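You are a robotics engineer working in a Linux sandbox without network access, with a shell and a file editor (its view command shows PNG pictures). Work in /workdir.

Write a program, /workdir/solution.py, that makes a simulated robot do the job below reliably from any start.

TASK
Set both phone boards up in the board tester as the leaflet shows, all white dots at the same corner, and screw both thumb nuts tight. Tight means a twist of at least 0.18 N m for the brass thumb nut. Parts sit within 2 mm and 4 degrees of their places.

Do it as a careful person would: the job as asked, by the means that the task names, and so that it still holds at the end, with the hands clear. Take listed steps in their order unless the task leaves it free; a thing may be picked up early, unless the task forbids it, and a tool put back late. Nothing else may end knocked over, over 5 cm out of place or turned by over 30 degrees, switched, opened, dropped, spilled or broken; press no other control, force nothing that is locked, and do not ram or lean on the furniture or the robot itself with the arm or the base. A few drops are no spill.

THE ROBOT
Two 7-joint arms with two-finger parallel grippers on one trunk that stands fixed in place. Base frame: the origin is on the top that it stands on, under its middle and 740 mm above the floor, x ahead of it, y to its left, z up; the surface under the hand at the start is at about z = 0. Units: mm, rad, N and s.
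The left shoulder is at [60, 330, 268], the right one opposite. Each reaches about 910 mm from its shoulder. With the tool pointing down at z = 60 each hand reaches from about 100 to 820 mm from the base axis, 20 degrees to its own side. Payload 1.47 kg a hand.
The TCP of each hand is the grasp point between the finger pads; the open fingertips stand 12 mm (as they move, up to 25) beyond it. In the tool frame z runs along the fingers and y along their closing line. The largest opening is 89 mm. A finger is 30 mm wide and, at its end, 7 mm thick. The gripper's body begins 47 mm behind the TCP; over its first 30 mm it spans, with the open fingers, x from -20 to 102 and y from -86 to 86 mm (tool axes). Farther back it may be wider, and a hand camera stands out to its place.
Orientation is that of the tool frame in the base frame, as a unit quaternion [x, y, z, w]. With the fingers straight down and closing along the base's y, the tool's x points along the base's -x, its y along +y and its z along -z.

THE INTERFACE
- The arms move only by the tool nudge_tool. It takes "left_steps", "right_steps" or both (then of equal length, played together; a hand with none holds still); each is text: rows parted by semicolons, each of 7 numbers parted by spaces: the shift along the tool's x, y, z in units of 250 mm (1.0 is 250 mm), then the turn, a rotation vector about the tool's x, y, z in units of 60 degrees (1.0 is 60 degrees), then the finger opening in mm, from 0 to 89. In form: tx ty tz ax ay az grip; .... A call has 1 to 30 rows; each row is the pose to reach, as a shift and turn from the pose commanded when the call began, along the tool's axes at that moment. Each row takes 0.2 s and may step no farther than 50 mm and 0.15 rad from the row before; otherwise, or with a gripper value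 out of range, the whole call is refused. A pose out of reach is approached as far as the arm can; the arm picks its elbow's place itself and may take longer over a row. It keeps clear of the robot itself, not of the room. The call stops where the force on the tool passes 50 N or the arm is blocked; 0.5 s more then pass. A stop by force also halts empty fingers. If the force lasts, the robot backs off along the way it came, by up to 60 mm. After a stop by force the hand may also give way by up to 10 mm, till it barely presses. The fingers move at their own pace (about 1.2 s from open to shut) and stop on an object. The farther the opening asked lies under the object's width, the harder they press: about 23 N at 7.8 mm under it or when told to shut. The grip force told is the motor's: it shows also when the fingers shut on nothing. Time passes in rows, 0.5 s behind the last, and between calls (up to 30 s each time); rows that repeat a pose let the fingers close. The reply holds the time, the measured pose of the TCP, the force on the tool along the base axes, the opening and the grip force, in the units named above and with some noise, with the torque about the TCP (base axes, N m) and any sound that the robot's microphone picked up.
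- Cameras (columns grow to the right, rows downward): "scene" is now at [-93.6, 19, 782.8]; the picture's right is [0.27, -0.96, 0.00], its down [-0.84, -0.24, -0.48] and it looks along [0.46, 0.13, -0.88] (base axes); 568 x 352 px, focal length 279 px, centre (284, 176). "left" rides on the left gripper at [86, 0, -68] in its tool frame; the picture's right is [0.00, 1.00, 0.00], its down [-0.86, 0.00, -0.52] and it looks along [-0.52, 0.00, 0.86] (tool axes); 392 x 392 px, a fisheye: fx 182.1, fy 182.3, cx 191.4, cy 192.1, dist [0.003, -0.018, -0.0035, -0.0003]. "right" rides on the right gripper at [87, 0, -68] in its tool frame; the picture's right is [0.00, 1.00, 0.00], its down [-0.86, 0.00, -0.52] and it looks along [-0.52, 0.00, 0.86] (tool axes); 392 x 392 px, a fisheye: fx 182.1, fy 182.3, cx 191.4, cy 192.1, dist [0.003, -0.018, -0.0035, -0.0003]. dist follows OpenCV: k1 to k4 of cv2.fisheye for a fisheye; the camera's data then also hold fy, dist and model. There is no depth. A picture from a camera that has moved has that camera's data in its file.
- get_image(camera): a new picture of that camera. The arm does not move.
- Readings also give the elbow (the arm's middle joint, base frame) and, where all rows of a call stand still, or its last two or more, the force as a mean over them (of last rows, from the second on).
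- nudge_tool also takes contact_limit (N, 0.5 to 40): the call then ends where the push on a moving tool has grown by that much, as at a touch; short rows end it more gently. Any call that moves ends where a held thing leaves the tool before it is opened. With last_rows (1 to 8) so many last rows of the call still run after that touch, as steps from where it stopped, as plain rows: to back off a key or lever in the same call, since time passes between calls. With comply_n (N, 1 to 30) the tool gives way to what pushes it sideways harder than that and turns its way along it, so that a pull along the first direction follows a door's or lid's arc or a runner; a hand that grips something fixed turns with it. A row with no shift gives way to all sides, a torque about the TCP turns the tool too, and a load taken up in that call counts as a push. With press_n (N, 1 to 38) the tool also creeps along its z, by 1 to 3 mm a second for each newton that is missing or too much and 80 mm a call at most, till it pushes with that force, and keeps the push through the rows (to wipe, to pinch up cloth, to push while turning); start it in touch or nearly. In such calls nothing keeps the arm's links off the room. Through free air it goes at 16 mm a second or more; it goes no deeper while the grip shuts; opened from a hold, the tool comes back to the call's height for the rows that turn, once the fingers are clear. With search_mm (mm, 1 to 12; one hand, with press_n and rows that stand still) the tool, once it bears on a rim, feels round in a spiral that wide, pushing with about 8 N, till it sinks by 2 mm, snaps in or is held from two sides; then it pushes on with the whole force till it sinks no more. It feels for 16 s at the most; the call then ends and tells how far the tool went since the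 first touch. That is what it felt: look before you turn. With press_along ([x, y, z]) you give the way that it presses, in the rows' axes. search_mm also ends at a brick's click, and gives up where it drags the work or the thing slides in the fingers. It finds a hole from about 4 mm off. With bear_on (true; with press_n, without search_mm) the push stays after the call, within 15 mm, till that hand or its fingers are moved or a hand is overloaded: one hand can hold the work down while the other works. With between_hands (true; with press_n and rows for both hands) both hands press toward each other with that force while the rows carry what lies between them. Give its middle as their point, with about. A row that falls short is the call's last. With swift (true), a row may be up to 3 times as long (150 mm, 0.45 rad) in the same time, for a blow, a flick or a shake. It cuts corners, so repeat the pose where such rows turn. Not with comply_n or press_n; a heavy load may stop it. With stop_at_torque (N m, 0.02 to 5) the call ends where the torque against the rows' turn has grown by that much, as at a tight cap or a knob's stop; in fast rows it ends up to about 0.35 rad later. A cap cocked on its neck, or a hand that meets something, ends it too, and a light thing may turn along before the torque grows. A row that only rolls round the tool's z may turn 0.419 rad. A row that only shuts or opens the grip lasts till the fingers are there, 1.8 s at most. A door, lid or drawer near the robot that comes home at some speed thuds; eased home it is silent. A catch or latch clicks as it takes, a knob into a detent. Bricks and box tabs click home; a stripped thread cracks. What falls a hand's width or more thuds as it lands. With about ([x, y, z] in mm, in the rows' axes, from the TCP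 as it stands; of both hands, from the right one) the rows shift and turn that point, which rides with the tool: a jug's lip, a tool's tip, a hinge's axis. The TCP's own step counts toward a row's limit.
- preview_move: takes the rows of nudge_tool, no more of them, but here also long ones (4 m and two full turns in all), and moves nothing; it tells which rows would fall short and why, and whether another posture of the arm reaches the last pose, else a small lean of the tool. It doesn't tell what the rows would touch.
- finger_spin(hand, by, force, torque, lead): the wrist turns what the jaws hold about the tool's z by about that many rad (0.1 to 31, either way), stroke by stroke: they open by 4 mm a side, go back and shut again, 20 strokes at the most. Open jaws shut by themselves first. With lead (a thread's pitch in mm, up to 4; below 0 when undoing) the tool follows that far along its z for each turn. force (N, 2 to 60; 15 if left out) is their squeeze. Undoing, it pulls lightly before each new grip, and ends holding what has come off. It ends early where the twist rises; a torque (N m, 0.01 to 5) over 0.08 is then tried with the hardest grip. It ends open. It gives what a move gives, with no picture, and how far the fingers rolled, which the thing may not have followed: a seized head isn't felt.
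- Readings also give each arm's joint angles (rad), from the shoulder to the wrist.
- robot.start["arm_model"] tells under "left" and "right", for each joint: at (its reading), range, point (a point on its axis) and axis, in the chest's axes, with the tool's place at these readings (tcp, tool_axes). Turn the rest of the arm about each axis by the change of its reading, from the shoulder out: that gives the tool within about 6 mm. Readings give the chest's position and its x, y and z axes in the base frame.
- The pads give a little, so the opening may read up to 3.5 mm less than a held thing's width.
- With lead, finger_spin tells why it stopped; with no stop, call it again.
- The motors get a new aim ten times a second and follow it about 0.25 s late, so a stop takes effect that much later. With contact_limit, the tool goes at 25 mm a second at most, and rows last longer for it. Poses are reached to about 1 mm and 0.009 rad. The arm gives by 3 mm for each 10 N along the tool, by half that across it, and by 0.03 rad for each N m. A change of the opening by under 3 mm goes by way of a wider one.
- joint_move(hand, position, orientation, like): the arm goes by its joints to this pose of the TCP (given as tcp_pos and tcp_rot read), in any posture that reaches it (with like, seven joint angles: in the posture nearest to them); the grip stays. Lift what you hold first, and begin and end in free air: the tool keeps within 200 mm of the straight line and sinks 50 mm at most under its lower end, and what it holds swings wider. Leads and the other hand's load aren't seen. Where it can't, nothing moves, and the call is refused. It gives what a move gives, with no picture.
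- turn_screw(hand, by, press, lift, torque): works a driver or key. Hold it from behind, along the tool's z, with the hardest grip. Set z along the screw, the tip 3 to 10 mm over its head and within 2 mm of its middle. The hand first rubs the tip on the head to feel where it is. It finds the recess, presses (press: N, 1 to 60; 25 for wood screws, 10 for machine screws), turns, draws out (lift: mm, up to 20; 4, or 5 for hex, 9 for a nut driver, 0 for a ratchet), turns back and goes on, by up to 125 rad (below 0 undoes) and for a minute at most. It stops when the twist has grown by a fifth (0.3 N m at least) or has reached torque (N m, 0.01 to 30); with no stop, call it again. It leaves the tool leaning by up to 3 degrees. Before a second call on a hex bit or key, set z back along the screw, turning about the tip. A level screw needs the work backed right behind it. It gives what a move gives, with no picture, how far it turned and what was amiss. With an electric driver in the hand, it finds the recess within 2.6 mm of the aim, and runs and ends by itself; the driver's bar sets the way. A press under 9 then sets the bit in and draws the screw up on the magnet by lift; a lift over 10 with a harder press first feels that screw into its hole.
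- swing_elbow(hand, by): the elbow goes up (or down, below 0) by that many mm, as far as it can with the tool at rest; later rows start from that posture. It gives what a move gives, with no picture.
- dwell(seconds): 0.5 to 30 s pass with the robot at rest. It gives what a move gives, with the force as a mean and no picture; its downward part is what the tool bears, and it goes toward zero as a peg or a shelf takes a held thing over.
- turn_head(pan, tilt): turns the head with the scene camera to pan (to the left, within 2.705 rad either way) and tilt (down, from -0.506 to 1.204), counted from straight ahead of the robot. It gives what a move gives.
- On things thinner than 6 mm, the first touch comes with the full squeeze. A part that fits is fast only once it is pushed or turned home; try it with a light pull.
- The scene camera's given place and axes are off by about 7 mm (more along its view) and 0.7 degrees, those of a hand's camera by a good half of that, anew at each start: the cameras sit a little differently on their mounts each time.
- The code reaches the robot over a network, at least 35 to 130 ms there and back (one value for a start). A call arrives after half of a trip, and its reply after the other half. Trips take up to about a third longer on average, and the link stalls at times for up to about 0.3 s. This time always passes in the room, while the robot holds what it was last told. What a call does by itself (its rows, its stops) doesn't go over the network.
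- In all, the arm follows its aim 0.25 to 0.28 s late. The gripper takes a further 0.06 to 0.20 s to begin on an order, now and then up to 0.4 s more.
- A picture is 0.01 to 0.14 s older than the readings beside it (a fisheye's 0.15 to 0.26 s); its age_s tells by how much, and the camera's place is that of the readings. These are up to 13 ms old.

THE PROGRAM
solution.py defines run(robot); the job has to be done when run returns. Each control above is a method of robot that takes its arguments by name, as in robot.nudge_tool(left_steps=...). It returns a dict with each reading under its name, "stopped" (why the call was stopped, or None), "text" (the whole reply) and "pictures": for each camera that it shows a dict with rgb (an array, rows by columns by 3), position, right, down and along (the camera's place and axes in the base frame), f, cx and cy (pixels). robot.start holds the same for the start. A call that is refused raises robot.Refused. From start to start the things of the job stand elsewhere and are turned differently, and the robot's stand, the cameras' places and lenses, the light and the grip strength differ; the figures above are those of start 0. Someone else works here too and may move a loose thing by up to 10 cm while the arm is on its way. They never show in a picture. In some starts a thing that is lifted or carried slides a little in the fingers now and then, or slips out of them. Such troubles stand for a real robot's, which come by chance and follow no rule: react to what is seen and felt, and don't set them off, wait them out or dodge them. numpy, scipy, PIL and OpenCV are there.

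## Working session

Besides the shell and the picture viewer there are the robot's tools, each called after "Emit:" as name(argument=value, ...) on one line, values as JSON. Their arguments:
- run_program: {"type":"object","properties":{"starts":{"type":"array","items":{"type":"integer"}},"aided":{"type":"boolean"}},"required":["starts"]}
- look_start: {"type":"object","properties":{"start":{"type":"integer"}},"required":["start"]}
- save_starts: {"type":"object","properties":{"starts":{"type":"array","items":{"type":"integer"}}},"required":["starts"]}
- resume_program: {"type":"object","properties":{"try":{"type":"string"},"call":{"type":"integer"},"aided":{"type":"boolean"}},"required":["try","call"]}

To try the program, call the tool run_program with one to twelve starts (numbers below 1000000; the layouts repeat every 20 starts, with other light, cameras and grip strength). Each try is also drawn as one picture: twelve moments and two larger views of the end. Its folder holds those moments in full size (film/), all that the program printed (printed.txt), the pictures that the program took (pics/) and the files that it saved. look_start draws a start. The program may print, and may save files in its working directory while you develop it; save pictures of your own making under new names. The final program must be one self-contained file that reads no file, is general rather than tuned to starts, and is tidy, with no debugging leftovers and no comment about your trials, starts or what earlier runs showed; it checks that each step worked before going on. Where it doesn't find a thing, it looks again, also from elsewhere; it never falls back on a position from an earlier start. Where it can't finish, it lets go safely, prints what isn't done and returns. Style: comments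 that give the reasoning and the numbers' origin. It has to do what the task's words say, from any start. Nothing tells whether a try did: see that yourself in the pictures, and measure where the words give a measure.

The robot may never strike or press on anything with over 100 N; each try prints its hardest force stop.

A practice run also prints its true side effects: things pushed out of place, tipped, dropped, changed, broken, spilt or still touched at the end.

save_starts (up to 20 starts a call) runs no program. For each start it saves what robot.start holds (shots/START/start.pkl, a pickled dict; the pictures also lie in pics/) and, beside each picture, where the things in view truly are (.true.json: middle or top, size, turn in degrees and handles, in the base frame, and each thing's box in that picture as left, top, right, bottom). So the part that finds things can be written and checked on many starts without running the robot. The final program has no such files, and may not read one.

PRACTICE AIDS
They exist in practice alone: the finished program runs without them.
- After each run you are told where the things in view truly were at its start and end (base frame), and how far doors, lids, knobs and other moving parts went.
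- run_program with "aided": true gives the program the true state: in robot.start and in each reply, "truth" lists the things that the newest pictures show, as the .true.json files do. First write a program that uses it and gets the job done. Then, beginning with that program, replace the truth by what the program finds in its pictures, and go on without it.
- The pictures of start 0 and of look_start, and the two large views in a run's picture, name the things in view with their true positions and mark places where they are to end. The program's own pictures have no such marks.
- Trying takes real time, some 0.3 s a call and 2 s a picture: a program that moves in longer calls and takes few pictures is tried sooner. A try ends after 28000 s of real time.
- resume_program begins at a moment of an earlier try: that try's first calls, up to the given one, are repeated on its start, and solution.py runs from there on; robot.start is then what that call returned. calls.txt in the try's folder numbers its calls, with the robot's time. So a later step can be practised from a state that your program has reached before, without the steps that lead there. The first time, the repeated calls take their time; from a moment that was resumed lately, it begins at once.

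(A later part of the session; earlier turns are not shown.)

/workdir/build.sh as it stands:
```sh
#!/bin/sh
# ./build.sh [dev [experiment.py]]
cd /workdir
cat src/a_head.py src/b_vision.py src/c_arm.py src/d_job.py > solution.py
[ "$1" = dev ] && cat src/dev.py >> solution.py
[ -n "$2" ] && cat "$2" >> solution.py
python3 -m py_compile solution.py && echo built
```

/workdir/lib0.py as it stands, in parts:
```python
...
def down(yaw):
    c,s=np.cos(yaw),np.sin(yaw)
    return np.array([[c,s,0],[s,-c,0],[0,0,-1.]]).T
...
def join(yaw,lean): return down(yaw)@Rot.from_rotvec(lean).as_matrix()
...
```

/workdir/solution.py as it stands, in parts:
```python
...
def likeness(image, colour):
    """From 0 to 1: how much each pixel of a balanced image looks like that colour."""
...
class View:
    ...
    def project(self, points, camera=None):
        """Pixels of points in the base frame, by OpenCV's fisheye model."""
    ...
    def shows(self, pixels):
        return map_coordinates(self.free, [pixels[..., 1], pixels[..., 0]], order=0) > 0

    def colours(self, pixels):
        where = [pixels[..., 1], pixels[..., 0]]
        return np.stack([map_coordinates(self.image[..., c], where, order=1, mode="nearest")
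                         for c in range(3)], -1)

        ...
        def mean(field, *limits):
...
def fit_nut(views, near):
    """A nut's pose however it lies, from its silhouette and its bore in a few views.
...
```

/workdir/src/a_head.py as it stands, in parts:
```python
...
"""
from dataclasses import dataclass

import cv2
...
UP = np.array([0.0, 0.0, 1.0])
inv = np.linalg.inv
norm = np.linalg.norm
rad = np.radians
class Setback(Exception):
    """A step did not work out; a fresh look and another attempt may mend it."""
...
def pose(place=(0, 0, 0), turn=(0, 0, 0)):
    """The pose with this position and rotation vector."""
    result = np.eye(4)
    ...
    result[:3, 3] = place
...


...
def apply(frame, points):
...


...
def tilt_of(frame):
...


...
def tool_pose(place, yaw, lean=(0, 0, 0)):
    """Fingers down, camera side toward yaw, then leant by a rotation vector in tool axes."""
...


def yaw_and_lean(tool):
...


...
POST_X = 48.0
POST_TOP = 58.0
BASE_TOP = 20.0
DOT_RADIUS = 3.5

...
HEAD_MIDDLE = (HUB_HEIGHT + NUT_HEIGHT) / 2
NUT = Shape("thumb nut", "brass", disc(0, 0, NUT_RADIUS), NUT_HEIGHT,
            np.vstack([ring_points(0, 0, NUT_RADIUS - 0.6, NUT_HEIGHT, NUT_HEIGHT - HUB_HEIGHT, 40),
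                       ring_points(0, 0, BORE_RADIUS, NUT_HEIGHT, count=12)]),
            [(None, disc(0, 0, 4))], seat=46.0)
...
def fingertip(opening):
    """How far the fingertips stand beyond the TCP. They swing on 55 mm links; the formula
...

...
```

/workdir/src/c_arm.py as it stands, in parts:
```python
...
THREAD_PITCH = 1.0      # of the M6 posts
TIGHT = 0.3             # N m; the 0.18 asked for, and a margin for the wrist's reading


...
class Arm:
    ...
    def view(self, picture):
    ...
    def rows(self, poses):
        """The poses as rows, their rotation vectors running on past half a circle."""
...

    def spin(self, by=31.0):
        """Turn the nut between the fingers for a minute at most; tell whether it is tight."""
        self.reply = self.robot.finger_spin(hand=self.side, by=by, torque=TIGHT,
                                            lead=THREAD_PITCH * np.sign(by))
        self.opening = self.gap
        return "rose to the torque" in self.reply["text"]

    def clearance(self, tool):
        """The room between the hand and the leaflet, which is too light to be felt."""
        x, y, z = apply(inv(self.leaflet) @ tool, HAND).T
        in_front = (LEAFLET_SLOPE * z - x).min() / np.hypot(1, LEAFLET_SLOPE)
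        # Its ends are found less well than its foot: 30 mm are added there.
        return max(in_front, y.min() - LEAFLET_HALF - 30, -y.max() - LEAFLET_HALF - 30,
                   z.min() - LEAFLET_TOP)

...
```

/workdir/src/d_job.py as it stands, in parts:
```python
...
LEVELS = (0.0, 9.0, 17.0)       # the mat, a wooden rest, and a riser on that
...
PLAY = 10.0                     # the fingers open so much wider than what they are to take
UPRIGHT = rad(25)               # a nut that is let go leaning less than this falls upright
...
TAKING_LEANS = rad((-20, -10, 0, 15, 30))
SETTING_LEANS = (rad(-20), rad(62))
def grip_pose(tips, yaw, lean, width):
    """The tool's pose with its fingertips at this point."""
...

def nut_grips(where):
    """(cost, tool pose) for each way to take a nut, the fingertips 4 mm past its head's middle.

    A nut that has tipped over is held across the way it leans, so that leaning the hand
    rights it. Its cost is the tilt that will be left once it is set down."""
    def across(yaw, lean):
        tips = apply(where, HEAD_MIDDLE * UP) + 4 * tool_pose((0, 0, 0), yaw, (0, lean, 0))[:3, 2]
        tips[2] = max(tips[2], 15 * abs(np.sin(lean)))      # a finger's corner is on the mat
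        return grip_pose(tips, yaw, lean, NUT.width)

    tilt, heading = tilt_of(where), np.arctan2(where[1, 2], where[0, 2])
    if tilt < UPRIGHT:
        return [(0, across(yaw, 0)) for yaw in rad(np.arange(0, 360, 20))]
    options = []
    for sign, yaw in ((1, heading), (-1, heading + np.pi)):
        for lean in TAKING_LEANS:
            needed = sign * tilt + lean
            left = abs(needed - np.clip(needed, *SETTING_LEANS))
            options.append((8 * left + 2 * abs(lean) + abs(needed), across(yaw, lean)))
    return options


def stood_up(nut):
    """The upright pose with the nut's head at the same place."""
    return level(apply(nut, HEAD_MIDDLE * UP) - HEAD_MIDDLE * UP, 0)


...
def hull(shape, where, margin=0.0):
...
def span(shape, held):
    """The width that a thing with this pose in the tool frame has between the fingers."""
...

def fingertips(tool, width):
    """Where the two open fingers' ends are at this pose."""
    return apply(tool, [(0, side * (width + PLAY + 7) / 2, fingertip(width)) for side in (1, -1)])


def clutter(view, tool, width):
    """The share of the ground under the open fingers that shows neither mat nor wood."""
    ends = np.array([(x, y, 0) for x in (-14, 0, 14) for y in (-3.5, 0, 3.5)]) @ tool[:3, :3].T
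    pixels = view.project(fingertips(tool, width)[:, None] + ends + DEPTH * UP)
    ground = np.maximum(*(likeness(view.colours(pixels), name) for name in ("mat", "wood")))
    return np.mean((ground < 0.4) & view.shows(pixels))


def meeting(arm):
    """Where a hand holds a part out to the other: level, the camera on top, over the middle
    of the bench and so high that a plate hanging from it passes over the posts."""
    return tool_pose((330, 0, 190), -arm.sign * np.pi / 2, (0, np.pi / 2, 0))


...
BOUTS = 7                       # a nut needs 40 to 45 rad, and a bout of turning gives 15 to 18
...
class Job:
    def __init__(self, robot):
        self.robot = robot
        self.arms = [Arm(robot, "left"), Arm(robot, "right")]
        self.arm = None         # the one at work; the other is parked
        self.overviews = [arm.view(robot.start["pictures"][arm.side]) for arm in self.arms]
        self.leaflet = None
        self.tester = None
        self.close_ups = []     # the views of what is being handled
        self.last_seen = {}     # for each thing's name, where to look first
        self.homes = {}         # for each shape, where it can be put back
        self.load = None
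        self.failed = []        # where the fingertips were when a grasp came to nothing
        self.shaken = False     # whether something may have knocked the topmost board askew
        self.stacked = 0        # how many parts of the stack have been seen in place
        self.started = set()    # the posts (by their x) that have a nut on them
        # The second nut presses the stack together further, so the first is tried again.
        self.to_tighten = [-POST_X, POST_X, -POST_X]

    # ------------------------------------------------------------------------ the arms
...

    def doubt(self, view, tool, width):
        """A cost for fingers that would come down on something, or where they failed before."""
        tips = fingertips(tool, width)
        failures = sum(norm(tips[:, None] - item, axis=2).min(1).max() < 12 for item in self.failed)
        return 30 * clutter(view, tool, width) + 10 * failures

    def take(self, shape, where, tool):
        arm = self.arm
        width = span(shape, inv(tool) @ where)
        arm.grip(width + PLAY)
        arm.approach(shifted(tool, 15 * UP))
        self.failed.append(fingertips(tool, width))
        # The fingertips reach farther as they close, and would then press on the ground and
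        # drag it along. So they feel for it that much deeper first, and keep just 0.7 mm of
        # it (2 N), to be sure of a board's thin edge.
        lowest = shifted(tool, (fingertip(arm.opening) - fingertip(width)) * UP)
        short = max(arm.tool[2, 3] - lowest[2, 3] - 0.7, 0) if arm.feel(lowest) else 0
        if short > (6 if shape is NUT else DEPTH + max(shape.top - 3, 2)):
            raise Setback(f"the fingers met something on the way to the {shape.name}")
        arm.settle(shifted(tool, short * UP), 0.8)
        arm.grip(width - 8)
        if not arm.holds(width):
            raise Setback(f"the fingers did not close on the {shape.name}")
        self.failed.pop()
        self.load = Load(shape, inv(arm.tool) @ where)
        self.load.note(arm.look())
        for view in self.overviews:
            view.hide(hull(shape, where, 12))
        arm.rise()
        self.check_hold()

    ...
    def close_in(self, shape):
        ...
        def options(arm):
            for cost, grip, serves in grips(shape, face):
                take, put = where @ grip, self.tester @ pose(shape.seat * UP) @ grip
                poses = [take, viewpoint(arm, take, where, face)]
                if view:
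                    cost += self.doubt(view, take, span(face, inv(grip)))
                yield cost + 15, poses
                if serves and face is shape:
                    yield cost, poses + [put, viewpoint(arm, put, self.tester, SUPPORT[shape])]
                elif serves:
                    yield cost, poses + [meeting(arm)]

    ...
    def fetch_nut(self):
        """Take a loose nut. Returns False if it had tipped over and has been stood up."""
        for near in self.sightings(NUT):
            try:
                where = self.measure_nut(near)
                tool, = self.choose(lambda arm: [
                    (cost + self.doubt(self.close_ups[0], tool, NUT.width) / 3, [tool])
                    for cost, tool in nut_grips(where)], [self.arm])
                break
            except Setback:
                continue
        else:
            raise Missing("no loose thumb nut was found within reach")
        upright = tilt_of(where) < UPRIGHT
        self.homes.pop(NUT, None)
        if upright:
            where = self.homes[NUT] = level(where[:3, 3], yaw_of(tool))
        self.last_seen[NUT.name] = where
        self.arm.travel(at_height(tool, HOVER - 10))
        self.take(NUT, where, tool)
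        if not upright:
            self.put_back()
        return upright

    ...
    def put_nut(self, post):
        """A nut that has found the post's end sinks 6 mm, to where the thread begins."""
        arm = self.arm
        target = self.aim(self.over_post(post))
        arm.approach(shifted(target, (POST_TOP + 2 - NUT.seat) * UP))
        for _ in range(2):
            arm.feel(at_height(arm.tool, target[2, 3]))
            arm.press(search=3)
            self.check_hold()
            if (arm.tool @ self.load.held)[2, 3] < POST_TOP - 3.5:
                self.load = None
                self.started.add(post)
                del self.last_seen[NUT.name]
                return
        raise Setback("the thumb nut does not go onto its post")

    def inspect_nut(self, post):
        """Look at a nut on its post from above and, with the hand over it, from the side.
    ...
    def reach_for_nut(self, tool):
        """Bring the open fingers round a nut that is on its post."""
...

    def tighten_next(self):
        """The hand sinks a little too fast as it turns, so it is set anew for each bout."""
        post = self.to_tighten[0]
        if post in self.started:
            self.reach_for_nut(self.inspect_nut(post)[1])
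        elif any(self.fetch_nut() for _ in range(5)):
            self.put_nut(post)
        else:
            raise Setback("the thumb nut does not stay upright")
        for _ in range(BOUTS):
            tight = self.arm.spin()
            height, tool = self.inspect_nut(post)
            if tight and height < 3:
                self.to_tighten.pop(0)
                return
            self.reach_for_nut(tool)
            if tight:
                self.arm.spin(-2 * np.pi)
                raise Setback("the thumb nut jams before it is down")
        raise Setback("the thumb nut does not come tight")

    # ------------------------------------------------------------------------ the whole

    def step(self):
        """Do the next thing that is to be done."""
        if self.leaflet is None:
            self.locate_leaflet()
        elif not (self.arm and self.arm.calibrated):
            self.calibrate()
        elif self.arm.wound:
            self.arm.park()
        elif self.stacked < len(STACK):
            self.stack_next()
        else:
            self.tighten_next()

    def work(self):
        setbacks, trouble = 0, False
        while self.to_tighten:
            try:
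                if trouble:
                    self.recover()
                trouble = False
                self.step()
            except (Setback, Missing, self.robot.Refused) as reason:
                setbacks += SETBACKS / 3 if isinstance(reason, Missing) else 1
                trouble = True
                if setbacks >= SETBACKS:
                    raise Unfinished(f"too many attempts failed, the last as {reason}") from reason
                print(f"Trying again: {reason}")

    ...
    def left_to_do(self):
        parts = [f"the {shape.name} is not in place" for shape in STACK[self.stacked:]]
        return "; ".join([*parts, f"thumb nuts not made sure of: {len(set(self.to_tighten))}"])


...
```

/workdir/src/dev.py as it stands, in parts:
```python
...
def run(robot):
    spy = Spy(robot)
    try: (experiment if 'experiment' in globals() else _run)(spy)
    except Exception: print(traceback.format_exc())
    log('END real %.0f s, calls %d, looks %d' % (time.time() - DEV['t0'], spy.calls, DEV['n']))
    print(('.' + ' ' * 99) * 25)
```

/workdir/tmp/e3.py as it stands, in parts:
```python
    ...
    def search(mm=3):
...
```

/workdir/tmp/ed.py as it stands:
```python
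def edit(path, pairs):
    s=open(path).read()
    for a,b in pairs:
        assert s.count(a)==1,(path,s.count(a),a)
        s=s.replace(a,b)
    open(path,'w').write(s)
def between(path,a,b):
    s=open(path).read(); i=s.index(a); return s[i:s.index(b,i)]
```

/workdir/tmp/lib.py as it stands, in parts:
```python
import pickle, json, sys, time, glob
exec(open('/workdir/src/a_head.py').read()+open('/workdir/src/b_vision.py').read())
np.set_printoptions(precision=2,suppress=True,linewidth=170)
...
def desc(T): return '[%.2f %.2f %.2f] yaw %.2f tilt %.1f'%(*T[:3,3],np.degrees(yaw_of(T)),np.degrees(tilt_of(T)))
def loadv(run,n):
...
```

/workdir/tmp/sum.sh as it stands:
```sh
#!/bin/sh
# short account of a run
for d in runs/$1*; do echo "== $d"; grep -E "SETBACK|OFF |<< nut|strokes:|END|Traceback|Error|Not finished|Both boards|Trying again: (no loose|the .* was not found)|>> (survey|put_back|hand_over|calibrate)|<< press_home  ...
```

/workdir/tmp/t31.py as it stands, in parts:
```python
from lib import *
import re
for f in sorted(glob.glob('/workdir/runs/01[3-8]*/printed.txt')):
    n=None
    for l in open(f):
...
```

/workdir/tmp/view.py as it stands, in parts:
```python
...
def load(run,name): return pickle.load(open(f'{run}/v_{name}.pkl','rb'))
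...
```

View /workdir/tmp/a.png

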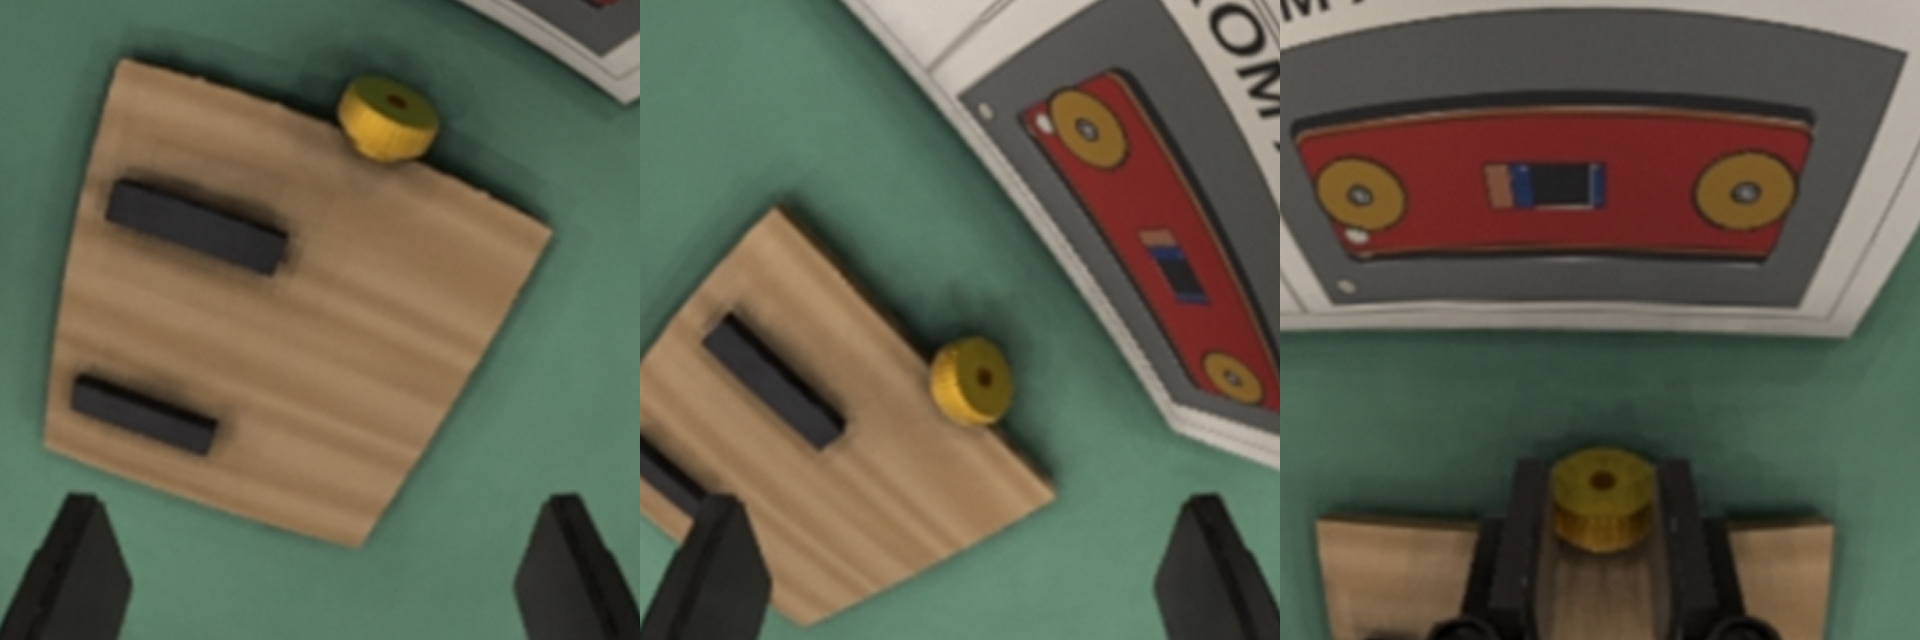

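```bash
cd /workdir; python3 - <<'E'
exec(open('/workdir/tmp/ed.py').read())
edit('/workdir/src/a_head.py',[('''from dataclasses import dataclass
''','''import re
from dataclasses import dataclass
''')])
c='/workdir/src/c_arm.py'
edit(c,[
('''TIGHT = 0.3             # N m; the 0.18 asked for, and a margin for the wrist's reading
''','''TIGHT = 0.3             # N m; the 0.18 asked for, with a wide margin
ENOUGH = 0.22           # N m; a weak grip (17 N) slips on the knurl at about 0.25
'''),
(between(c,'    def spin(','    def clearance('),
'''    def spin(self, by, torque):
        """Turn the nut between the fingers, for a minute at most. Returns the twist that
        stopped it or at which the fingers slipped, or 0 if no such thing was felt."""
        self.reply = self.robot.finger_spin(hand=self.side, by=by, torque=torque,
                                            lead=THREAD_PITCH * np.sign(by))
        self.opening = self.gap
        if "rose to the torque" in self.reply["text"]:
            return torque
        slipped = re.search(r"at about ([\\d.]+) N m", self.reply["text"])
        return float(slipped[1]) if slipped else 0.0

''')])
p='/workdir/src/d_job.py'
edit(p,[
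(between(p,'def nut_grips(where):','def stood_up('),
'''def nut_grips(where):
    """(cost, tool pose) for each way to take a nut, the fingertips 4 mm past its head's middle.

    A nut that has tipped over is held across the way it leans, so that leaning the hand
    rights it. Its cost is the tilt that will be left once it is set down. It may be held off
    the fingers' middle, which keeps them off whatever it leans against."""
    def across(yaw, lean, aside=0):
        axes = tool_pose((0, 0, 0), yaw, (0, lean, 0))
        tips = apply(where, HEAD_MIDDLE * UP) + apply(axes, (aside, 0, 4))
        tips[2] = max(tips[2], 15 * abs(np.sin(lean)))      # a finger's corner is on the mat
        return grip_pose(tips, yaw, lean, NUT.width)

    tilt, heading = tilt_of(where), np.arctan2(where[1, 2], where[0, 2])
    if tilt < UPRIGHT:
        return [(0, across(yaw, 0)) for yaw in rad(np.arange(0, 360, 20))]
    options = []
    for sign, yaw in ((1, heading), (-1, heading + np.pi)):
        for lean in TAKING_LEANS:
            needed = sign * tilt + lean
            left = abs(needed - np.clip(needed, *SETTING_LEANS))
            options += [(8 * left + 2 * abs(lean) + abs(needed) + abs(aside) / 5,
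                         across(yaw, lean, aside)) for aside in (0, -9, 9)]
    return options


'''),
(between(p,'def fingertips(tool, width):','def meeting('),
'''def fingertips(tool, width):
    """Points spread over the ends of the two open fingers at this pose."""
    return apply(tool, [(x, side * ((width + PLAY) / 2 + y), fingertip(width))
                        for side in (1, -1) for x in (-15, 0, 15) for y in (0, 3.5, 7)])


def clutter(view, tips, floor):
    """The share of these points that would come down on something higher than the floor on
    which the thing lies. Only the mat and the rests' wood have known heights."""
    pixels = view.project(np.c_[tips[:, :2], np.full(len(tips), max(floor, LEVELS[1] / 2))])
    mat, wood = (likeness(view.colours(pixels), name) > 0.4 for name in ("mat", "wood"))
    free = mat | (wood & (np.maximum(tips[:, 2], floor + 4) > LEVELS[1]))
    return np.mean(~free & view.shows(pixels))


'''),
(between(p,'    def doubt(self, view','    def take('),
'''    def doubt(self, view, shape, where, tool):
        """A cost for fingers that would come down on something, or near where they failed."""
        tips = fingertips(tool, span(shape, inv(tool) @ where))
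        failures = sum(max(1 - norm(tips[:, None] - item, axis=2).min(1).max() / 15, 0)
                       for item in self.failed)
        return 30 * clutter(view, tips, hull(shape, where)[:, 2].min()) + 20 * failures

'''),
('''cost += self.doubt(view, take, span(face, inv(grip)))''','''cost += self.doubt(view, face, where, take)'''),
('''self.doubt(self.close_ups[0], tool, NUT.width) / 3''','''self.doubt(self.close_ups[0], NUT, where, tool) / 3'''),
('''        # The second nut presses the stack together further, so the first is tried again.
        self.to_tighten = [-POST_X, POST_X, -POST_X]
''','''        # The turning that is left, as (post, torque). A nut that is tightened alone levers the
        # pressure plate's other end up by 8 mm, so the first is only run halfway down till
        # the second holds that end. Since each loads the other, the second is tried again.
        self.turns = [(-POST_X, None), (POST_X, TIGHT), (-POST_X, TIGHT), (POST_X, ENOUGH)]
'''),
(between(p,'    def tighten_next(self):','    # ------------------------------------------------------------------------ the whole'),
'''    def turn_next(self):
        """The hand sinks a little too fast as it turns, so it is set anew for each bout. The
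        heights seen are up to 1.7 mm too great."""
        post, torque = self.turns[0]
        if post in self.started:
            height, tool = self.inspect_nut(post)
            self.reach_for_nut(tool)
        elif any(self.fetch_nut() for _ in range(5)):
            height = THREAD_TOP - NUT.seat
            self.put_nut(post)
        else:
            raise Setback("the thumb nut does not stay upright")
        for _ in range(BOUTS):
            halfway = 2 * np.pi * max(height - 2.5, 0.2) / THREAD_PITCH
            twist = self.arm.spin(31 if torque else min(halfway, 31), torque or TIGHT)
            if torque and height < 2:
                torque = ENOUGH     # the fingers may have slipped all through that bout
            height, tool = self.inspect_nut(post)
            if (twist >= ENOUGH and height < 3) if torque else height < 4.6:
                self.turns.pop(0)
                return
            self.reach_for_nut(tool)
            if twist and height >= 3:
                self.arm.spin(-2 * np.pi, TIGHT)
                raise Setback("the thumb nut jams before it is down")
        raise Setback("the thumb nut does not come tight")

'''),
('''            self.tighten_next()
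''','''            self.turn_next()
'''),
('''        while self.to_tighten:
''','''        while self.turns:
'''),
('''        return "; ".join([*parts, f"thumb nuts not made sure of: {len(set(self.to_tighten))}"])
''','''        loose = len({post for post, _ in self.turns})
        return "; ".join([*parts, f"{loose} of the thumb nuts may not be tight"])
'''),
('''        """A nut that has found the post's end sinks 6 mm, to where the thread begins."""''',
 '''        """A nut that has found the post's end sinks to where the thread begins."""'''),
('''if (arm.tool @ self.load.held)[2, 3] < POST_TOP - 3.5:''','''if (arm.tool @ self.load.held)[2, 3] < THREAD_TOP + 2.5:'''),
])
edit('/workdir/src/a_head.py',[('''POST_TOP = 58.0
''','''POST_TOP = 58.0
THREAD_TOP = 52.0
''')])
E
./build.sh dev; awk 'length>100' solution.py | head -3 | cut -c1-50
cat > tmp/t32.py <<'E'
# nut grips for the leaning nuts
from lib import *
exec(open('/workdir/src/c_arm.py').read()+open('/workdir/src/d_job.py').read())
class J(Job):
    def __init__(s): s.failed=[]
for run,a,b,near in (('020_start37',36,37,(407,-82,10)),('020_start35',37,38,(343,-91,10))):
    vs=[loadv(run,a),loadv(run,b)]
    w,m=fit_nut(vs,np.array(near,float)); print(desc(w),hull(NUT,w)[:,2].min())
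    j=J(); rows=[]
    for cost,tool in nut_grips(w):
        y,l=yaw_and_lean(tool); d=j.doubt(vs[0],NUT,w,tool)/3
        rows.append((cost+d,cost,d,np.degrees(y),np.degrees(l[1]),*apply(inv(tool),apply(w,HEAD_MIDDLE*UP)),fingertips(tool,26)[:,2].min()))
    print(np.array(sorted(rows))[:22])
E
python3 tmp/t32.py
```

```text
built
def desc(T): return '[%.2f %.2f %.2f] yaw %.2f til
    return '[%.1f %.1f %.1f] yaw %.1f lean %s' % (
                h = kw['hand']; log('#%d' % s.call
[398.66 -81.33 8.01] yaw -34.01 tilt 64.7 -3.611126966986614
[[  1.3    1.3    0.    -4.21 -10.     0.     0.    21.32   5.95]
 [  1.48   1.48   0.    -4.21 -20.     0.     0.    21.32   3.6 ]
 [  3.1    3.1    0.    -4.21 -10.     9.     0.    21.32   7.51]
 [  3.28   3.28   0.    -4.21 -20.     9.     0.    21.32   6.68]
 [  3.71   3.71   0.   175.79  30.     0.    -0.    21.32   1.53]
 [  4.84   1.51   3.33  -4.21   0.     0.    -0.    21.32   8.49]
 [  5.51   5.51   0.   175.79  30.    -9.     0.    21.32   6.03]
 [  5.54   5.54   0.   175.79  15.    -0.     0.    21.32   4.74]
 [  6.44   3.1    3.33  -4.21 -10.    -9.    -0.    21.32   4.38]
 [  6.61   3.28   3.33  -4.21 -20.    -9.     0.    21.32   0.52]
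 [  6.64   3.31   3.33  -4.21   0.    -9.    -0.    21.32   8.49]
 [  7.34   7.34   0.   175.79  15.    -9.     0.    21.32   7.07]
 [  7.72   4.39   3.33  -4.21  15.     0.    -0.    21.32   4.74]
 [  8.84   5.51   3.33 175.79  30.     7.51   0.    23.89   0.  ]
 [  9.52   6.19   3.33  -4.21  15.    -9.     0.    21.32   7.07]
 [  9.63   9.07   0.56  -4.21  30.    -9.    -0.    21.32   6.03]
 [  9.98   3.31   6.67  -4.21   0.     9.     0.    21.32   8.49]
 [ 10.6    7.27   3.33  -4.21  30.     0.    -0.    21.32   1.53]
 [ 10.68   7.34   3.33 175.79  15.     9.     0.    21.32   2.41]
 [ 10.71   7.37   3.33 175.79   0.     0.    -0.    21.32   8.49]
 [ 12.51   9.17   3.33 175.79   0.     9.    -0.    21.32   8.49]
 [ 12.63   9.29   3.33 175.79 -10.     0.     0.    21.32   5.95]]
[335.97 -89.90 6.40] yaw -26.13 tilt 58.2 -4.600396856632442
[[  1.19   1.19   0.   -16.51 -10.    -0.    -0.    21.32   5.39]
 [  1.36   1.36   0.   -16.51 -20.     0.     0.    21.32   3.05]
 [  2.68   2.68   0.   163.49  30.     0.    -0.    21.32   0.97]
 [  2.82   2.82   0.   -16.51   0.    -9.     0.    21.32   7.94]
 [  2.99   2.99   0.   -16.51 -10.    -9.    -0.    21.32   3.83]
 [  3.72   3.16   0.56 -16.51 -20.    -8.99  -0.    21.34   0.  ]
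 [  4.35   1.02   3.33 -16.51   0.    -0.     0.    21.32   7.94]
 [  4.52   4.52   0.   163.49  15.     0.    -0.    21.32   4.19]
 [  4.66   2.99   1.67 -16.51 -10.     9.    -0.    21.32   6.96]
 [  4.83   3.16   1.67 -16.51 -20.     9.    -0.    21.32   6.13]
 [  5.16   5.16   0.   -16.51  15.    -9.    -0.    21.32   6.52]
 [  6.15   4.48   1.67 163.49  30.    -9.     0.    21.32   5.47]
 [  6.15   4.48   1.67 163.49  30.     7.24  -0.    24.37   0.  ]
 [  6.7    3.36   3.33 -16.51  15.    -0.    -0.    21.32   4.19]
 [  6.87   6.32   0.56 163.49  15.     9.     0.    21.32   1.86]
 [  7.98   6.32   1.67 163.49  15.    -9.     0.    21.32   6.52]
 [  8.04   8.04   0.   -16.51  30.    -9.     0.    21.32   5.47]
 [  8.15   8.15   0.   163.49   0.     9.    -0.    21.32   7.94]
 [  9.48   2.82   6.67 -16.51   0.     9.    -0.    21.32   7.94]
 [  9.58   6.24   3.33 -16.51  30.     0.    -0.    21.32   0.97]
 [  9.68   6.35   3.33 163.49   0.     0.    -0.    21.32   7.94]
 [ 10.07  10.07   0.   163.49 -10.     9.     0.    21.32   6.96]]
```

```bash
cd /workdir; python3 - <<'E'
exec(open('/workdir/tmp/ed.py').read())
edit('/workdir/src/d_job.py',[("if short > (6 if shape is NUT","if short > (3.5 if shape is NUT")])
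edit('/workdir/src/dev.py',[("print(('.' + ' ' * 99) * 25)","print((' ' * 399 + '.') * 7)")])
E
./build.sh dev
```

```text
built
```

Emit:
run_program(starts=[37,35,22,27,36,21,26,28], aided=true)

```text
start 37: the simulator could not run this start; take another

start 35: the program ran to its end; ended at 875 s after 546 calls; force stops 0; side effects: none; picture: runs/021_start35/film.png
truly, at the start (base frame, mm): tester base middle [299.0, 172.0, 29.0], turned -88.0 degrees; locating plate middle [290.0, 372.0, 22.0], turned -90.0 degrees; signal board middle [320.0, -9.0, 19.0], turned -108.0 degrees; pin plate middle [375.0, 372.0, 22.0], turned -90.0 degrees; logic board middle [251.0, 13.0, 19.0], turned -108.0 degrees; pressure plate middle [205.0, 372.0, 21.0], turned -90.0 degrees; brass thumb nut middle [342.0, -158.0, 8.0], turned -129.0 degrees; brass thumb nut middle [343.0, -91.0, 12.0], turned -95.0 degrees; board tester leaflet middle [577.0, 202.0, 133.0], turned -80.0 degrees; plate rest middle [290.0, 372.0, 9.0], turned -90.0 degrees; board rest middle [277.0, -25.0, 9.0], turned -108.0 degrees; insulating tape middle [610.0, -350.0, 10.0], turned -90.0 degrees
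truly, at the end (base frame, mm): tester base middle [298.0, 173.0, 29.0], turned -88.0 degrees; locating plate middle [299.0, 173.0, 25.0], turned -88.0 degrees; pin plate middle [298.0, 173.0, 34.0], turned -87.0 degrees; logic board middle [299.0, 173.0, 37.0], turned -87.0 degrees; pressure plate middle [298.0, 173.0, 42.0], turned -88.0 degrees; brass thumb nut middle [296.0, 221.0, 54.0], turned 29.0 degrees; brass thumb nut middle [300.0, 125.0, 54.0], turned -132.0 degrees; board rest middle [277.0, -25.0, 9.0], turned -108.0 degrees; board tester leaflet middle [577.0, 202.0, 133.0], turned -80.0 degrees; plate rest middle [290.0, 372.0, 9.0], turned -90.0 degrees
                                                                                                  .                                                                                                                                                                                                                                                                                                                                                                                                               .                                                                                                                                                                                                                                                                                                                                                                                                               .                                                                                                                                                                                                                                                                                                                                                                                                               .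                                                                                                                                                                                                                                                                                                                                                                                                               .                                                                                                                                                                                                                                                                                                                                                                                                               .                                                                                                                                                                                                                                                                                                                                                                                                               .

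start 22: the program ran to its end; ended at 808 s after 493 calls; force stops 0; side effects: none; picture: runs/021_start22/film.png
truly, at the start (base frame, mm): tester base middle [133.0, 95.0, 29.0], turned 92.0 degrees; locating plate middle [325.0, 362.0, 22.0], turned -73.0 degrees; signal board middle [348.0, 65.0, 19.0], turned -89.0 degrees; pin plate middle [406.0, 387.0, 22.0], turned -73.0 degrees; logic board middle [276.0, 63.0, 19.0], turned -89.0 degrees; pressure plate middle [244.0, 336.0, 21.0], turned -73.0 degrees; brass thumb nut middle [388.0, -199.0, 8.0], turned 35.0 degrees; brass thumb nut middle [463.0, -48.0, 8.0], turned -25.0 degrees; plate rest middle [325.0, 362.0, 9.0], turned -73.0 degrees; board tester leaflet middle [609.0, 150.0, 133.0], turned -90.0 degrees; board rest middle [312.0, 36.0, 9.0], turned -89.0 degrees; insulating tape middle [610.0, -350.0, 10.0], turned -90.0 degrees
truly, at the end (base frame, mm): tester base middle [132.0, 100.0, 29.0], turned 90.0 degrees; locating plate middle [133.0, 99.0, 25.0], turned 90.0 degrees; pin plate middle [132.0, 100.0, 34.0], turned 90.0 degrees; logic board middle [132.0, 99.0, 37.0], turned 90.0 degrees; pressure plate middle [132.0, 100.0, 42.0], turned 90.0 degrees; brass thumb nut middle [132.0, 148.0, 54.0], turned -119.0 degrees; brass thumb nut middle [133.0, 52.0, 54.0], turned -106.0 degrees; board rest middle [312.0, 36.0, 9.0], turned -89.0 degrees; plate rest middle [325.0, 362.0, 9.0], turned -73.0 degrees
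                                                                                                  .                                                                                                                                                                                                                                                                                                                                                                                                               .                                                                                                                                                                                                                                                                                                                                                                                                               .                                                                                                                                                                                                                                                                                                                                                                                                               .                                                                                                                                                                                                                                                                                                                                                                                                               .                                                                                                                                                                                                                                                                                                                                                                                                               .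                                                                                                                                                                                                                                                                                                                                                                                                               .

start 27: the program ran to its end; ended at 820 s after 544 calls; force stops 0; side effects: none; picture: runs/021_start27/film.png
truly, at the start (base frame, mm): tester base middle [416.0, 72.0, 29.0], turned -21.0 degrees; locating plate middle [258.0, 283.0, 22.0], turned -101.0 degrees; signal board middle [386.0, -67.0, 19.0], turned -76.0 degrees; pin plate middle [342.0, 267.0, 22.0], turned -101.0 degrees; logic board middle [317.0, -85.0, 19.0], turned -76.0 degrees; pressure plate middle [175.0, 299.0, 21.0], turned -101.0 degrees; brass thumb nut middle [326.0, -172.0, 17.0], turned 59.0 degrees; brass thumb nut middle [483.0, -89.0, 8.0], turned -33.0 degrees; board rest middle [358.0, -103.0, 9.0], turned -76.0 degrees; insulating tape middle [660.0, -400.0, 10.0], turned -90.0 degrees; board tester leaflet middle [640.0, 98.0, 133.0], turned -88.0 degrees; plate rest middle [258.0, 283.0, 9.0], turned -101.0 degrees
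truly, at the end (base frame, mm): tester base middle [416.0, 72.0, 29.0], turned -21.0 degrees; locating plate middle [416.0, 73.0, 25.0], turned -21.0 degrees; pin plate middle [416.0, 73.0, 34.0], turned -21.0 degrees; logic board middle [416.0, 72.0, 37.0], turned -21.0 degrees; pressure plate middle [417.0, 73.0, 42.0], turned -21.0 degrees; brass thumb nut middle [372.0, 90.0, 54.0], turned -172.0 degrees; brass thumb nut middle [461.0, 55.0, 54.0], turned 67.0 degrees; board tester leaflet middle [640.0, 98.0, 133.0], turned -88.0 degrees; board rest middle [358.0, -103.0, 9.0], turned -76.0 degrees; plate rest middle [258.0, 283.0, 9.0], turned -101.0 degrees
                                                                                                  .                                                                                                                                                                                                                                                                                                                                                                                                               .                                                                                                                                                                                                                                                                                                                                                                                                               .                                                                                                                                                                                                                                                                                                                                                                                                               .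                                                                                                                                                                                                                                                                                                                                                                                                               .                                                                                                                                                                                                                                                                                                                                                                                                               .                                                                                                                                                                                                                                                                                                                                                                                                               .

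start 36: the simulator could not run this start; take another

start 21: the program ran to its end; ended at 890 s after 550 calls; force stops 0; side effects: none; picture: runs/021_start21/film.png
truly, at the start (base frame, mm): tester base middle [305.0, 63.0, 29.0], turned -82.0 degrees; locating plate middle [334.0, 304.0, 22.0], turned -95.0 degrees; signal board middle [427.0, -123.0, 19.0], turned -98.0 degrees; pin plate middle [419.0, 296.0, 22.0], turned -95.0 degrees; logic board middle [356.0, -114.0, 19.0], turned -98.0 degrees; pressure plate middle [249.0, 312.0, 21.0], turned -95.0 degrees; brass thumb nut middle [158.0, -149.0, 8.0], turned -84.0 degrees; brass thumb nut middle [437.0, -215.0, 17.0], turned 73.0 degrees; board rest middle [388.0, -146.0, 9.0], turned -98.0 degrees; board tester leaflet middle [589.0, -7.0, 133.0], turned -89.0 degrees; plate rest middle [334.0, 304.0, 9.0], turned -95.0 degrees; insulating tape middle [660.0, -450.0, 10.0], turned -90.0 degrees
truly, at the end (base frame, mm): tester base middle [303.0, 64.0, 29.0], turned -82.0 degrees; locating plate middle [303.0, 64.0, 25.0], turned -82.0 degrees; pin plate middle [304.0, 64.0, 34.0], turned -82.0 degrees; logic board middle [304.0, 64.0, 37.0], turned -82.0 degrees; pressure plate middle [304.0, 64.0, 42.0], turned -82.0 degrees; brass thumb nut middle [310.0, 17.0, 54.0], turned -161.0 degrees; brass thumb nut middle [297.0, 112.0, 54.0], turned -129.0 degrees; board rest middle [388.0, -146.0, 9.0], turned -98.0 degrees; board tester leaflet middle [589.0, -7.0, 133.0], turned -89.0 degrees; plate rest middle [334.0, 304.0, 9.0], turned -95.0 degrees
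                                                                                                  .                                                                                                                                                                                                                                                                                                                                                                                                               .                                                                                                                                                                                                                                                                                                                                                                                                               .                                                                                                                                                                                                                                                                                                                                                                                                               .                                                                                                                                                                                                                                                                                                                                                                                                               .                                                                                                                                                                                                                                                                                                                                                                                                               .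                                                                                                                                                                                                                                                                                                                                                                                                               .

start 26: the simulator could not run this start; take another

start 28: the simulator could not run this start; take another
```

```bash
cd /workdir; free -m; nproc; df -h /workdir | tail -1; du -sh runs; ls runs | tail -9; tmp/sum.sh 021 130 | grep -v "OFF "
```

```text
               total        used        free      shared  buff/cache   available
Mem:            3984         348        3509          13         355        3636
Swap:              0           0           0
2
/dev/vda        252G  2.3G   79G   3% /
920M	runs
020_start37
021_start21
021_start22
021_start26
021_start27
021_start28
021_start35
021_start36
021_start37
== runs/021_start21
   0.0 >> calibrate
  95.5 #70 TEXT ['went: [-1.5, 2.0, 0.2]']
 359.0 #328 TEXT ['stopped in row 15 (left hand): the held thing left the tool; the commanded pose is now the measured one']
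 359.0 SETBACK the left arm stopped: stopped in row 15 (left hand): the held thing left the tool; the commanded pose is now the me
 406.5 #374 TEXT ['went: [-1.7, -0.4, -0.6]', 'stopped in row 2 (left hand): it sank and bears again, or is held from two sides; t
        fingers rolled: 20.42 | strokes: 7
 487.1 << nut height 3.76 T [297.0, 112.0] yaw 131.0 tilt 0 z [49.0, 64.0]
 529.7 #426 TEXT ['went: [-0.3, 1.2, -5.0]', 'stopped in row 2 (left hand): it sank and bears again, or is held from two sides; th
        fingers rolled: 19.548 | strokes: 7
 607.5 << nut height 3.34 T [310.0, 17.0] yaw -99.0 tilt 0 z [49.0, 64.0]
        fingers rolled: 19.548 | strokes: 7
 693.7 << nut height 0.16 T [310.0, 17.0] yaw -138.0 tilt 0 z [46.0, 61.0]
        fingers rolled: 0.716 | strokes: 2 | stopped: the twist at the wrist rose to the torque asked for
 721.3 << nut height -0.04 T [310.0, 17.0] yaw -161.0 tilt 0 z [46.0, 61.0]
 727.7 << nut height 3.18 T [297.0, 112.0] yaw 131.0 tilt 0 z [49.0, 64.0]
        fingers rolled: 14.643 | strokes: 7
 808.3 << nut height 0.41 T [297.0, 112.0] yaw -18.0 tilt 0 z [47.0, 62.0]
        fingers rolled: 5.061 | strokes: 4 | stopped: the twist at the wrist rose to the torque asked for
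 853.0 << nut height 0.13 T [297.0, 112.0] yaw -129.0 tilt 0 z [46.0, 61.0]
 859.0 << nut height 0.70 T [310.0, 17.0] yaw -161.0 tilt 0 z [46.0, 61.0]
        fingers rolled: 0.035 | strokes: 2 | stopped: the twist at the wrist rose to the torque asked for
 886.8 << nut height 0.26 T [310.0, 17.0] yaw -161.0 tilt 0 z [46.0, 61.0]
Both boards are set up in the tester and both thumb nuts are tight.
 890.3 END real 678 s, calls 550, looks 57
== runs/021_start22
   0.0 >> calibrate
  95.8 #74 TEXT ['went: [-0.9, 3.0, 0.0]', 'stopped in row 2 (left hand): it sank and bears again, or is held from two sides; the 
 164.1 << press_home False
 391.7 #343 TEXT ['went: [0.6, 0.0, -2.0]', 'stopped in row 2 (left hand): it sank and bears again, or is held from two sides; the
        fingers rolled: 20.42 | strokes: 7
 472.2 << nut height 2.91 T [133.0, 51.0] yaw 67.0 tilt 0 z [49.0, 64.0]
 512.6 #395 TEXT ['went: [1.6, 1.1, -6.1]', 'stopped in row 2 (left hand): it sank and bears again, or is held from two sides; the
        fingers rolled: 20.42 | strokes: 7
 592.5 << nut height 2.80 T [132.0, 148.0] yaw -74.0 tilt 0 z [49.0, 64.0]
        fingers rolled: 18.815 | strokes: 8 | stopped: the twist at the wrist rose to the torque asked for
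 685.7 << nut height -0.22 T [132.0, 148.0] yaw -119.0 tilt 0 z [46.0, 61.0]
 691.0 << nut height 2.91 T [133.0, 52.0] yaw 67.0 tilt 0 z [49.0, 64.0]
        fingers rolled: 14.643 | strokes: 7 | stopped: it turns too hard, or the strokes slip, at about 0.23 N m
 771.7 << nut height 0.28 T [133.0, 52.0] yaw -106.0 tilt 0 z [47.0, 62.0]
 777.1 << nut height -0.02 T [132.0, 148.0] yaw -119.0 tilt 0 z [46.0, 61.0]
        fingers rolled: 0.017 | strokes: 2 | stopped: the twist at the wrist rose to the torque asked for
 804.8 << nut height 0.14 T [132.0, 148.0] yaw -119.0 tilt 0 z [46.0, 61.0]
Both boards are set up in the tester and both thumb nuts are tight.
 808.4 END real 659 s, calls 493, looks 49
== runs/021_start26
   0.0 >> calibrate
 190.4 #178 TEXT ['went: [-0.4, -0.7, 0.2]', 'stopped in row 2 (left hand): it sank and bears again, or is held from two sides; th
 348.1 #334 TEXT ['went: [-0.8, 0.4, -6.5]', 'stopped in row 2 (left hand): it sank and bears again, or is held from two sides; th
        fingers rolled: 20.42 | strokes: 7
 427.7 << nut height 2.89 T [283.0, 239.0] yaw -58.0 tilt 0 z [49.0, 64.0]
 466.9 #384 TEXT ['went: [-2.2, 1.9, -5.8]', 'stopped in row 2 (left hand): it sank and bears again, or is held from two sides; th
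        fingers rolled: 19.722 | strokes: 7
 543.5 << nut height 3.18 T [377.0, 218.0] yaw 164.0 tilt 0 z [49.0, 64.0]
        fingers rolled: 19.548 | strokes: 7
 629.4 << nut height -0.14 T [377.0, 218.0] yaw 134.0 tilt 0 z [46.0, 61.0]
        fingers rolled: 5.411 | strokes: 4 | stopped: it turns too hard, or the strokes slip, at about 0.26 N m
 678.0 << nut height 0.19 T [377.0, 218.0] yaw 127.0 tilt 0 z [46.0, 61.0]
 683.5 << nut height 2.90 T [283.0, 239.0] yaw -58.0 tilt 0 z [49.0, 64.0]
        fingers rolled: 14.643 | strokes: 7 | stopped: it turns too hard, or the strokes slip, at about 0.20 N m
 765.2 << nut height 0.51 T [283.0, 239.0] yaw 127.0 tilt 0 z [47.0, 62.0]
        fingers rolled: 14.853 | strokes: 8 | stopped: the twist at the wrist rose to the torque asked for
 854.5 << nut height 0.40 T [283.0, 239.0] yaw 32.0 tilt 0 z [46.0, 61.0]
 859.8 << nut height 0.39 T [377.0, 218.0] yaw 128.0 tilt 0 z [46.0, 61.0]
== runs/021_start27
   0.0 >> calibrate
 379.0 #402 TEXT ['went: [-0.4, 0.4, -4.1]', 'stopped in row 2 (left hand): it sank and bears again, or is held from two sides; th
        fingers rolled: 19.548 | strokes: 7
 457.1 << nut height 3.26 T [371.0, 90.0] yaw 96.0 tilt 0 z [49.0, 64.0]
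 513.9 #454 TEXT ['went: [0.1, 0.4, -2.7]', 'stopped in row 2 (left hand): it sank and bears again, or is held from two sides; the
        fingers rolled: 20.246 | strokes: 7
 594.4 << nut height 3.49 T [461.0, 55.0] yaw 85.0 tilt 0 z [49.0, 64.0]
        fingers rolled: 19.391 | strokes: 8 | stopped: the twist at the wrist rose to the torque asked for
 688.3 << nut height 0.51 T [461.0, 55.0] yaw 66.0 tilt 0 z [46.0, 61.0]
 694.4 << nut height 2.87 T [372.0, 90.0] yaw 96.0 tilt 0 z [49.0, 64.0]
        fingers rolled: 16.458 | strokes: 8 | stopped: it turns too hard, or the strokes slip, at about 0.25 N m
 783.7 << nut height 0.35 T [372.0, 90.0] yaw -172.0 tilt 0 z [46.0, 61.0]
 789.7 << nut height 0.71 T [461.0, 55.0] yaw 67.0 tilt 0 z [46.0, 61.0]
        fingers rolled: 0.017 | strokes: 2 | stopped: the twist at the wrist rose to the torque asked for
 816.2 << nut height 1.02 T [461.0, 55.0] yaw 67.0 tilt 0 z [46.0, 61.0]
Both boards are set up in the tester and both thumb nuts are tight.
 819.9 END real 684 s, calls 544, looks 49
== runs/021_start28
   0.0 >> calibrate
 139.7 << press_home False
 205.3 >> survey -0.8
 360.9 SETBACK the thumb nut slipped out of the fingers
 390.2 #377 TEXT ['stopped in row 9 (left hand): the held thing left the tool; the commanded pose is now the measured one']
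 390.2 SETBACK the left arm stopped: stopped in row 9 (left hand): the held thing left the tool; the commanded pose is now the mea
 435.2 #423 TEXT ['went: [-0.4, -0.2, -3.3]', 'stopped in row 2 (left hand): it sank and bears again, or is held from two sides; t
        fingers rolled: 19.548 | strokes: 7
 512.1 << nut height 3.27 T [323.0, 102.0] yaw -155.0 tilt 0 z [49.0, 64.0]
 512.1 >> survey -0.8
 575.7 #495 TEXT ['went: [3.1, 2.4, -4.7]', 'stopped in row 2 (left hand): it sank and bears again, or is held from two sides; the
        fingers rolled: 19.548 | strokes: 7
 652.5 << nut height 2.67 T [413.0, 136.0] yaw 163.0 tilt 0 z [49.0, 64.0]
        fingers rolled: 19.548 | strokes: 7
 736.5 << nut height -0.24 T [413.0, 136.0] yaw 129.0 tilt 0 z [46.0, 61.0]
        fingers rolled: 0.471 | strokes: 2 | stopped: the twist at the wrist rose to the torque asked for
 764.3 << nut height -0.42 T [413.0, 136.0] yaw 112.0 tilt 0 z [46.0, 61.0]
 769.4 << nut height 3.07 T [323.0, 102.0] yaw -155.0 tilt 0 z [49.0, 64.0]
        fingers rolled: 14.469 | strokes: 7
 845.9 << nut height 0.85 T [323.0, 102.0] yaw 56.0 tilt 0 z [47.0, 62.0]
        fingers rolled: 3.91 | strokes: 4 | stopped: the twist at the wrist rose to the torque asked for
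 885.4 << nut height 0.47 T [323.0, 102.0] yaw -120.0 tilt 0 z [46.0, 61.0]
 890.4 << nut height -0.09 T [413.0, 136.0] yaw 112.0 tilt 0 z [46.0, 61.0]
        fingers rolled: 0.035 | strokes: 2 | stopped: the twist at the wrist rose to the torque asked for
 915.3 << nut height 0.02 T [413.0, 136.0] yaw 112.0 tilt 0 z [46.0, 61.0]
Both boards are set up in the tester and both thumb nuts are tight.
 918.6 END real 699 s, calls 619, looks 70
== runs/021_start35
   0.0 >> calibrate
 105.0 SETBACK the signal board slipped out of the fingers
 351.8 #352 TEXT ['went: [-0.3, 0.8, -5.0]', 'stopped in row 2 (left hand): it sank and bears again, or is held from two sides; th
        fingers rolled: 20.42 | strokes: 7
 431.7 << nut height 2.66 T [296.0, 221.0] yaw -62.0 tilt 0 z [49.0, 64.0]
 455.2 >> put_back
 503.3 #436 TEXT ['went: [-0.2, 0.8, -5.5]', 'stopped in row 2 (left hand): it sank and bears again, or is held from two sides; th
        fingers rolled: 19.722 | strokes: 7
 580.4 << nut height 3.60 T [300.0, 125.0] yaw -97.0 tilt 0 z [49.0, 64.0]
        fingers rolled: 19.321 | strokes: 8 | stopped: the twist at the wrist rose to the torque asked for
 674.4 << nut height 0.74 T [300.0, 125.0] yaw -132.0 tilt 0 z [46.0, 61.0]
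 679.5 << nut height 2.69 T [296.0, 221.0] yaw -62.0 tilt 0 z [49.0, 64.0]
        fingers rolled: 15.324 | strokes: 7
 759.5 << nut height 0.25 T [296.0, 221.0] yaw 111.0 tilt 0 z [47.0, 62.0]
        fingers rolled: 7.261 | strokes: 5 | stopped: the twist at the wrist rose to the torque asked for
 819.5 << nut height 0.47 T [296.0, 221.0] yaw 29.0 tilt 0 z [46.0, 61.0]
 824.9 << nut height 0.01 T [300.0, 125.0] yaw -132.0 tilt 0 z [46.0, 61.0]
        fingers rolled: 3.456 | strokes: 4 | stopped: the twist at the wrist rose to the torque asked for
 871.7 << nut height 0.99 T [300.0, 125.0] yaw -132.0 tilt 0 z [46.0, 61.0]
Both boards are set up in the tester and both thumb nuts are tight.
 875.1 END real 696 s, calls 546, looks 55
== runs/021_start36
   0.0 >> calibrate
 186.1 SETBACK the left arm stopped: it fell short
 186.1 >> survey -0.8
 189.8 #190 TEXT ['heard: thud', 'stopped in row 10 (left hand): the held thing left the tool; the commanded pose is now the measu
 189.8 SETBACK the left arm stopped: stopped in row 10 (left hand): the held thing left the tool; the commanded pose is now the me
 216.1 SETBACK the pin plate slipped out of the fingers
 226.8 SETBACK the pin plate is not where it was seen
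 381.9 << press_home False
 397.8 << press_home False
 413.6 << press_home False
 429.1 << press_home False
 429.1 SETBACK the logic board is not in its place
 452.1 << press_home False
 495.2 #534 TEXT ['stopped in row 8 (left hand): the held thing left the tool; the commanded pose is now the measured one']
 495.2 SETBACK the left arm stopped: stopped in row 8 (left hand): the held thing left the tool; the commanded pose is now the mea
 618.3 #696 TEXT ['went: [0.4, 0.6, -4.2]', 'stopped in row 2 (left hand): it sank and bears again, or is held from two sides; the
        fingers rolled: 20.42 | strokes: 7
 698.9 << nut height 2.98 T [283.0, 165.0] yaw 15.0 tilt 0 z [49.0, 64.0]
 762.8 SETBACK the thumb nut does not go onto its post
 763.5 >> put_back
 767.4 #755 TEXT ['heard: thud', 'stopped in row 16 (left hand): the held thing left the tool; the commanded pose is now the measu
 767.4 SETBACK the left arm stopped: stopped in row 16 (left hand): the held thing left the tool; the commanded pose is now the me
 801.6 SETBACK the thumb nut is not in the hand as it should be
 801.6 >> put_back
 845.2 SETBACK the thumb nut is not in the hand as it should be
 845.2 >> put_back
 887.2 SETBACK the thumb nut is not in the hand as it should be
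 887.2 >> put_back
== runs/021_start37
   0.0 >> calibrate
 227.1 << press_home False
 244.4 << press_home False
 260.3 << press_home False
 275.9 << press_home False
 275.9 SETBACK the logic board is not in its place
 357.5 >> put_back
 415.4 #406 TEXT ['went: [-0.7, -0.4, -2.3]', 'stopped in row 2 (left hand): it sank and bears again, or is held from two sides; t
        fingers rolled: 20.42 | strokes: 7
 497.9 << nut height 2.86 T [358.0, 175.0] yaw 145.0 tilt 0 z [49.0, 64.0]
 522.2 >> put_back
 576.1 #488 TEXT ['went: [-0.4, 0.1, -2.2]', 'stopped in row 2 (left hand): it sank and bears again, or is held from two sides; th
        fingers rolled: 19.722 | strokes: 7
 653.9 << nut height 2.37 T [313.0, 90.0] yaw -100.0 tilt 0 z [49.0, 64.0]
        fingers rolled: 19.548 | strokes: 7
 737.6 << nut height 0.55 T [313.0, 90.0] yaw -141.0 tilt 0 z [46.0, 61.0]
        fingers rolled: 0.017 | strokes: 2 | stopped: the twist at the wrist rose to the torque asked for
 762.4 << nut height -0.16 T [313.0, 90.0] yaw -147.0 tilt 0 z [46.0, 61.0]
 768.0 << nut height 2.77 T [358.0, 175.0] yaw 145.0 tilt 0 z [49.0, 64.0]
        fingers rolled: 15.638 | strokes: 7
 850.5 << nut height 0.62 T [358.0, 175.0] yaw -59.0 tilt 0 z [46.0, 62.0]
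```

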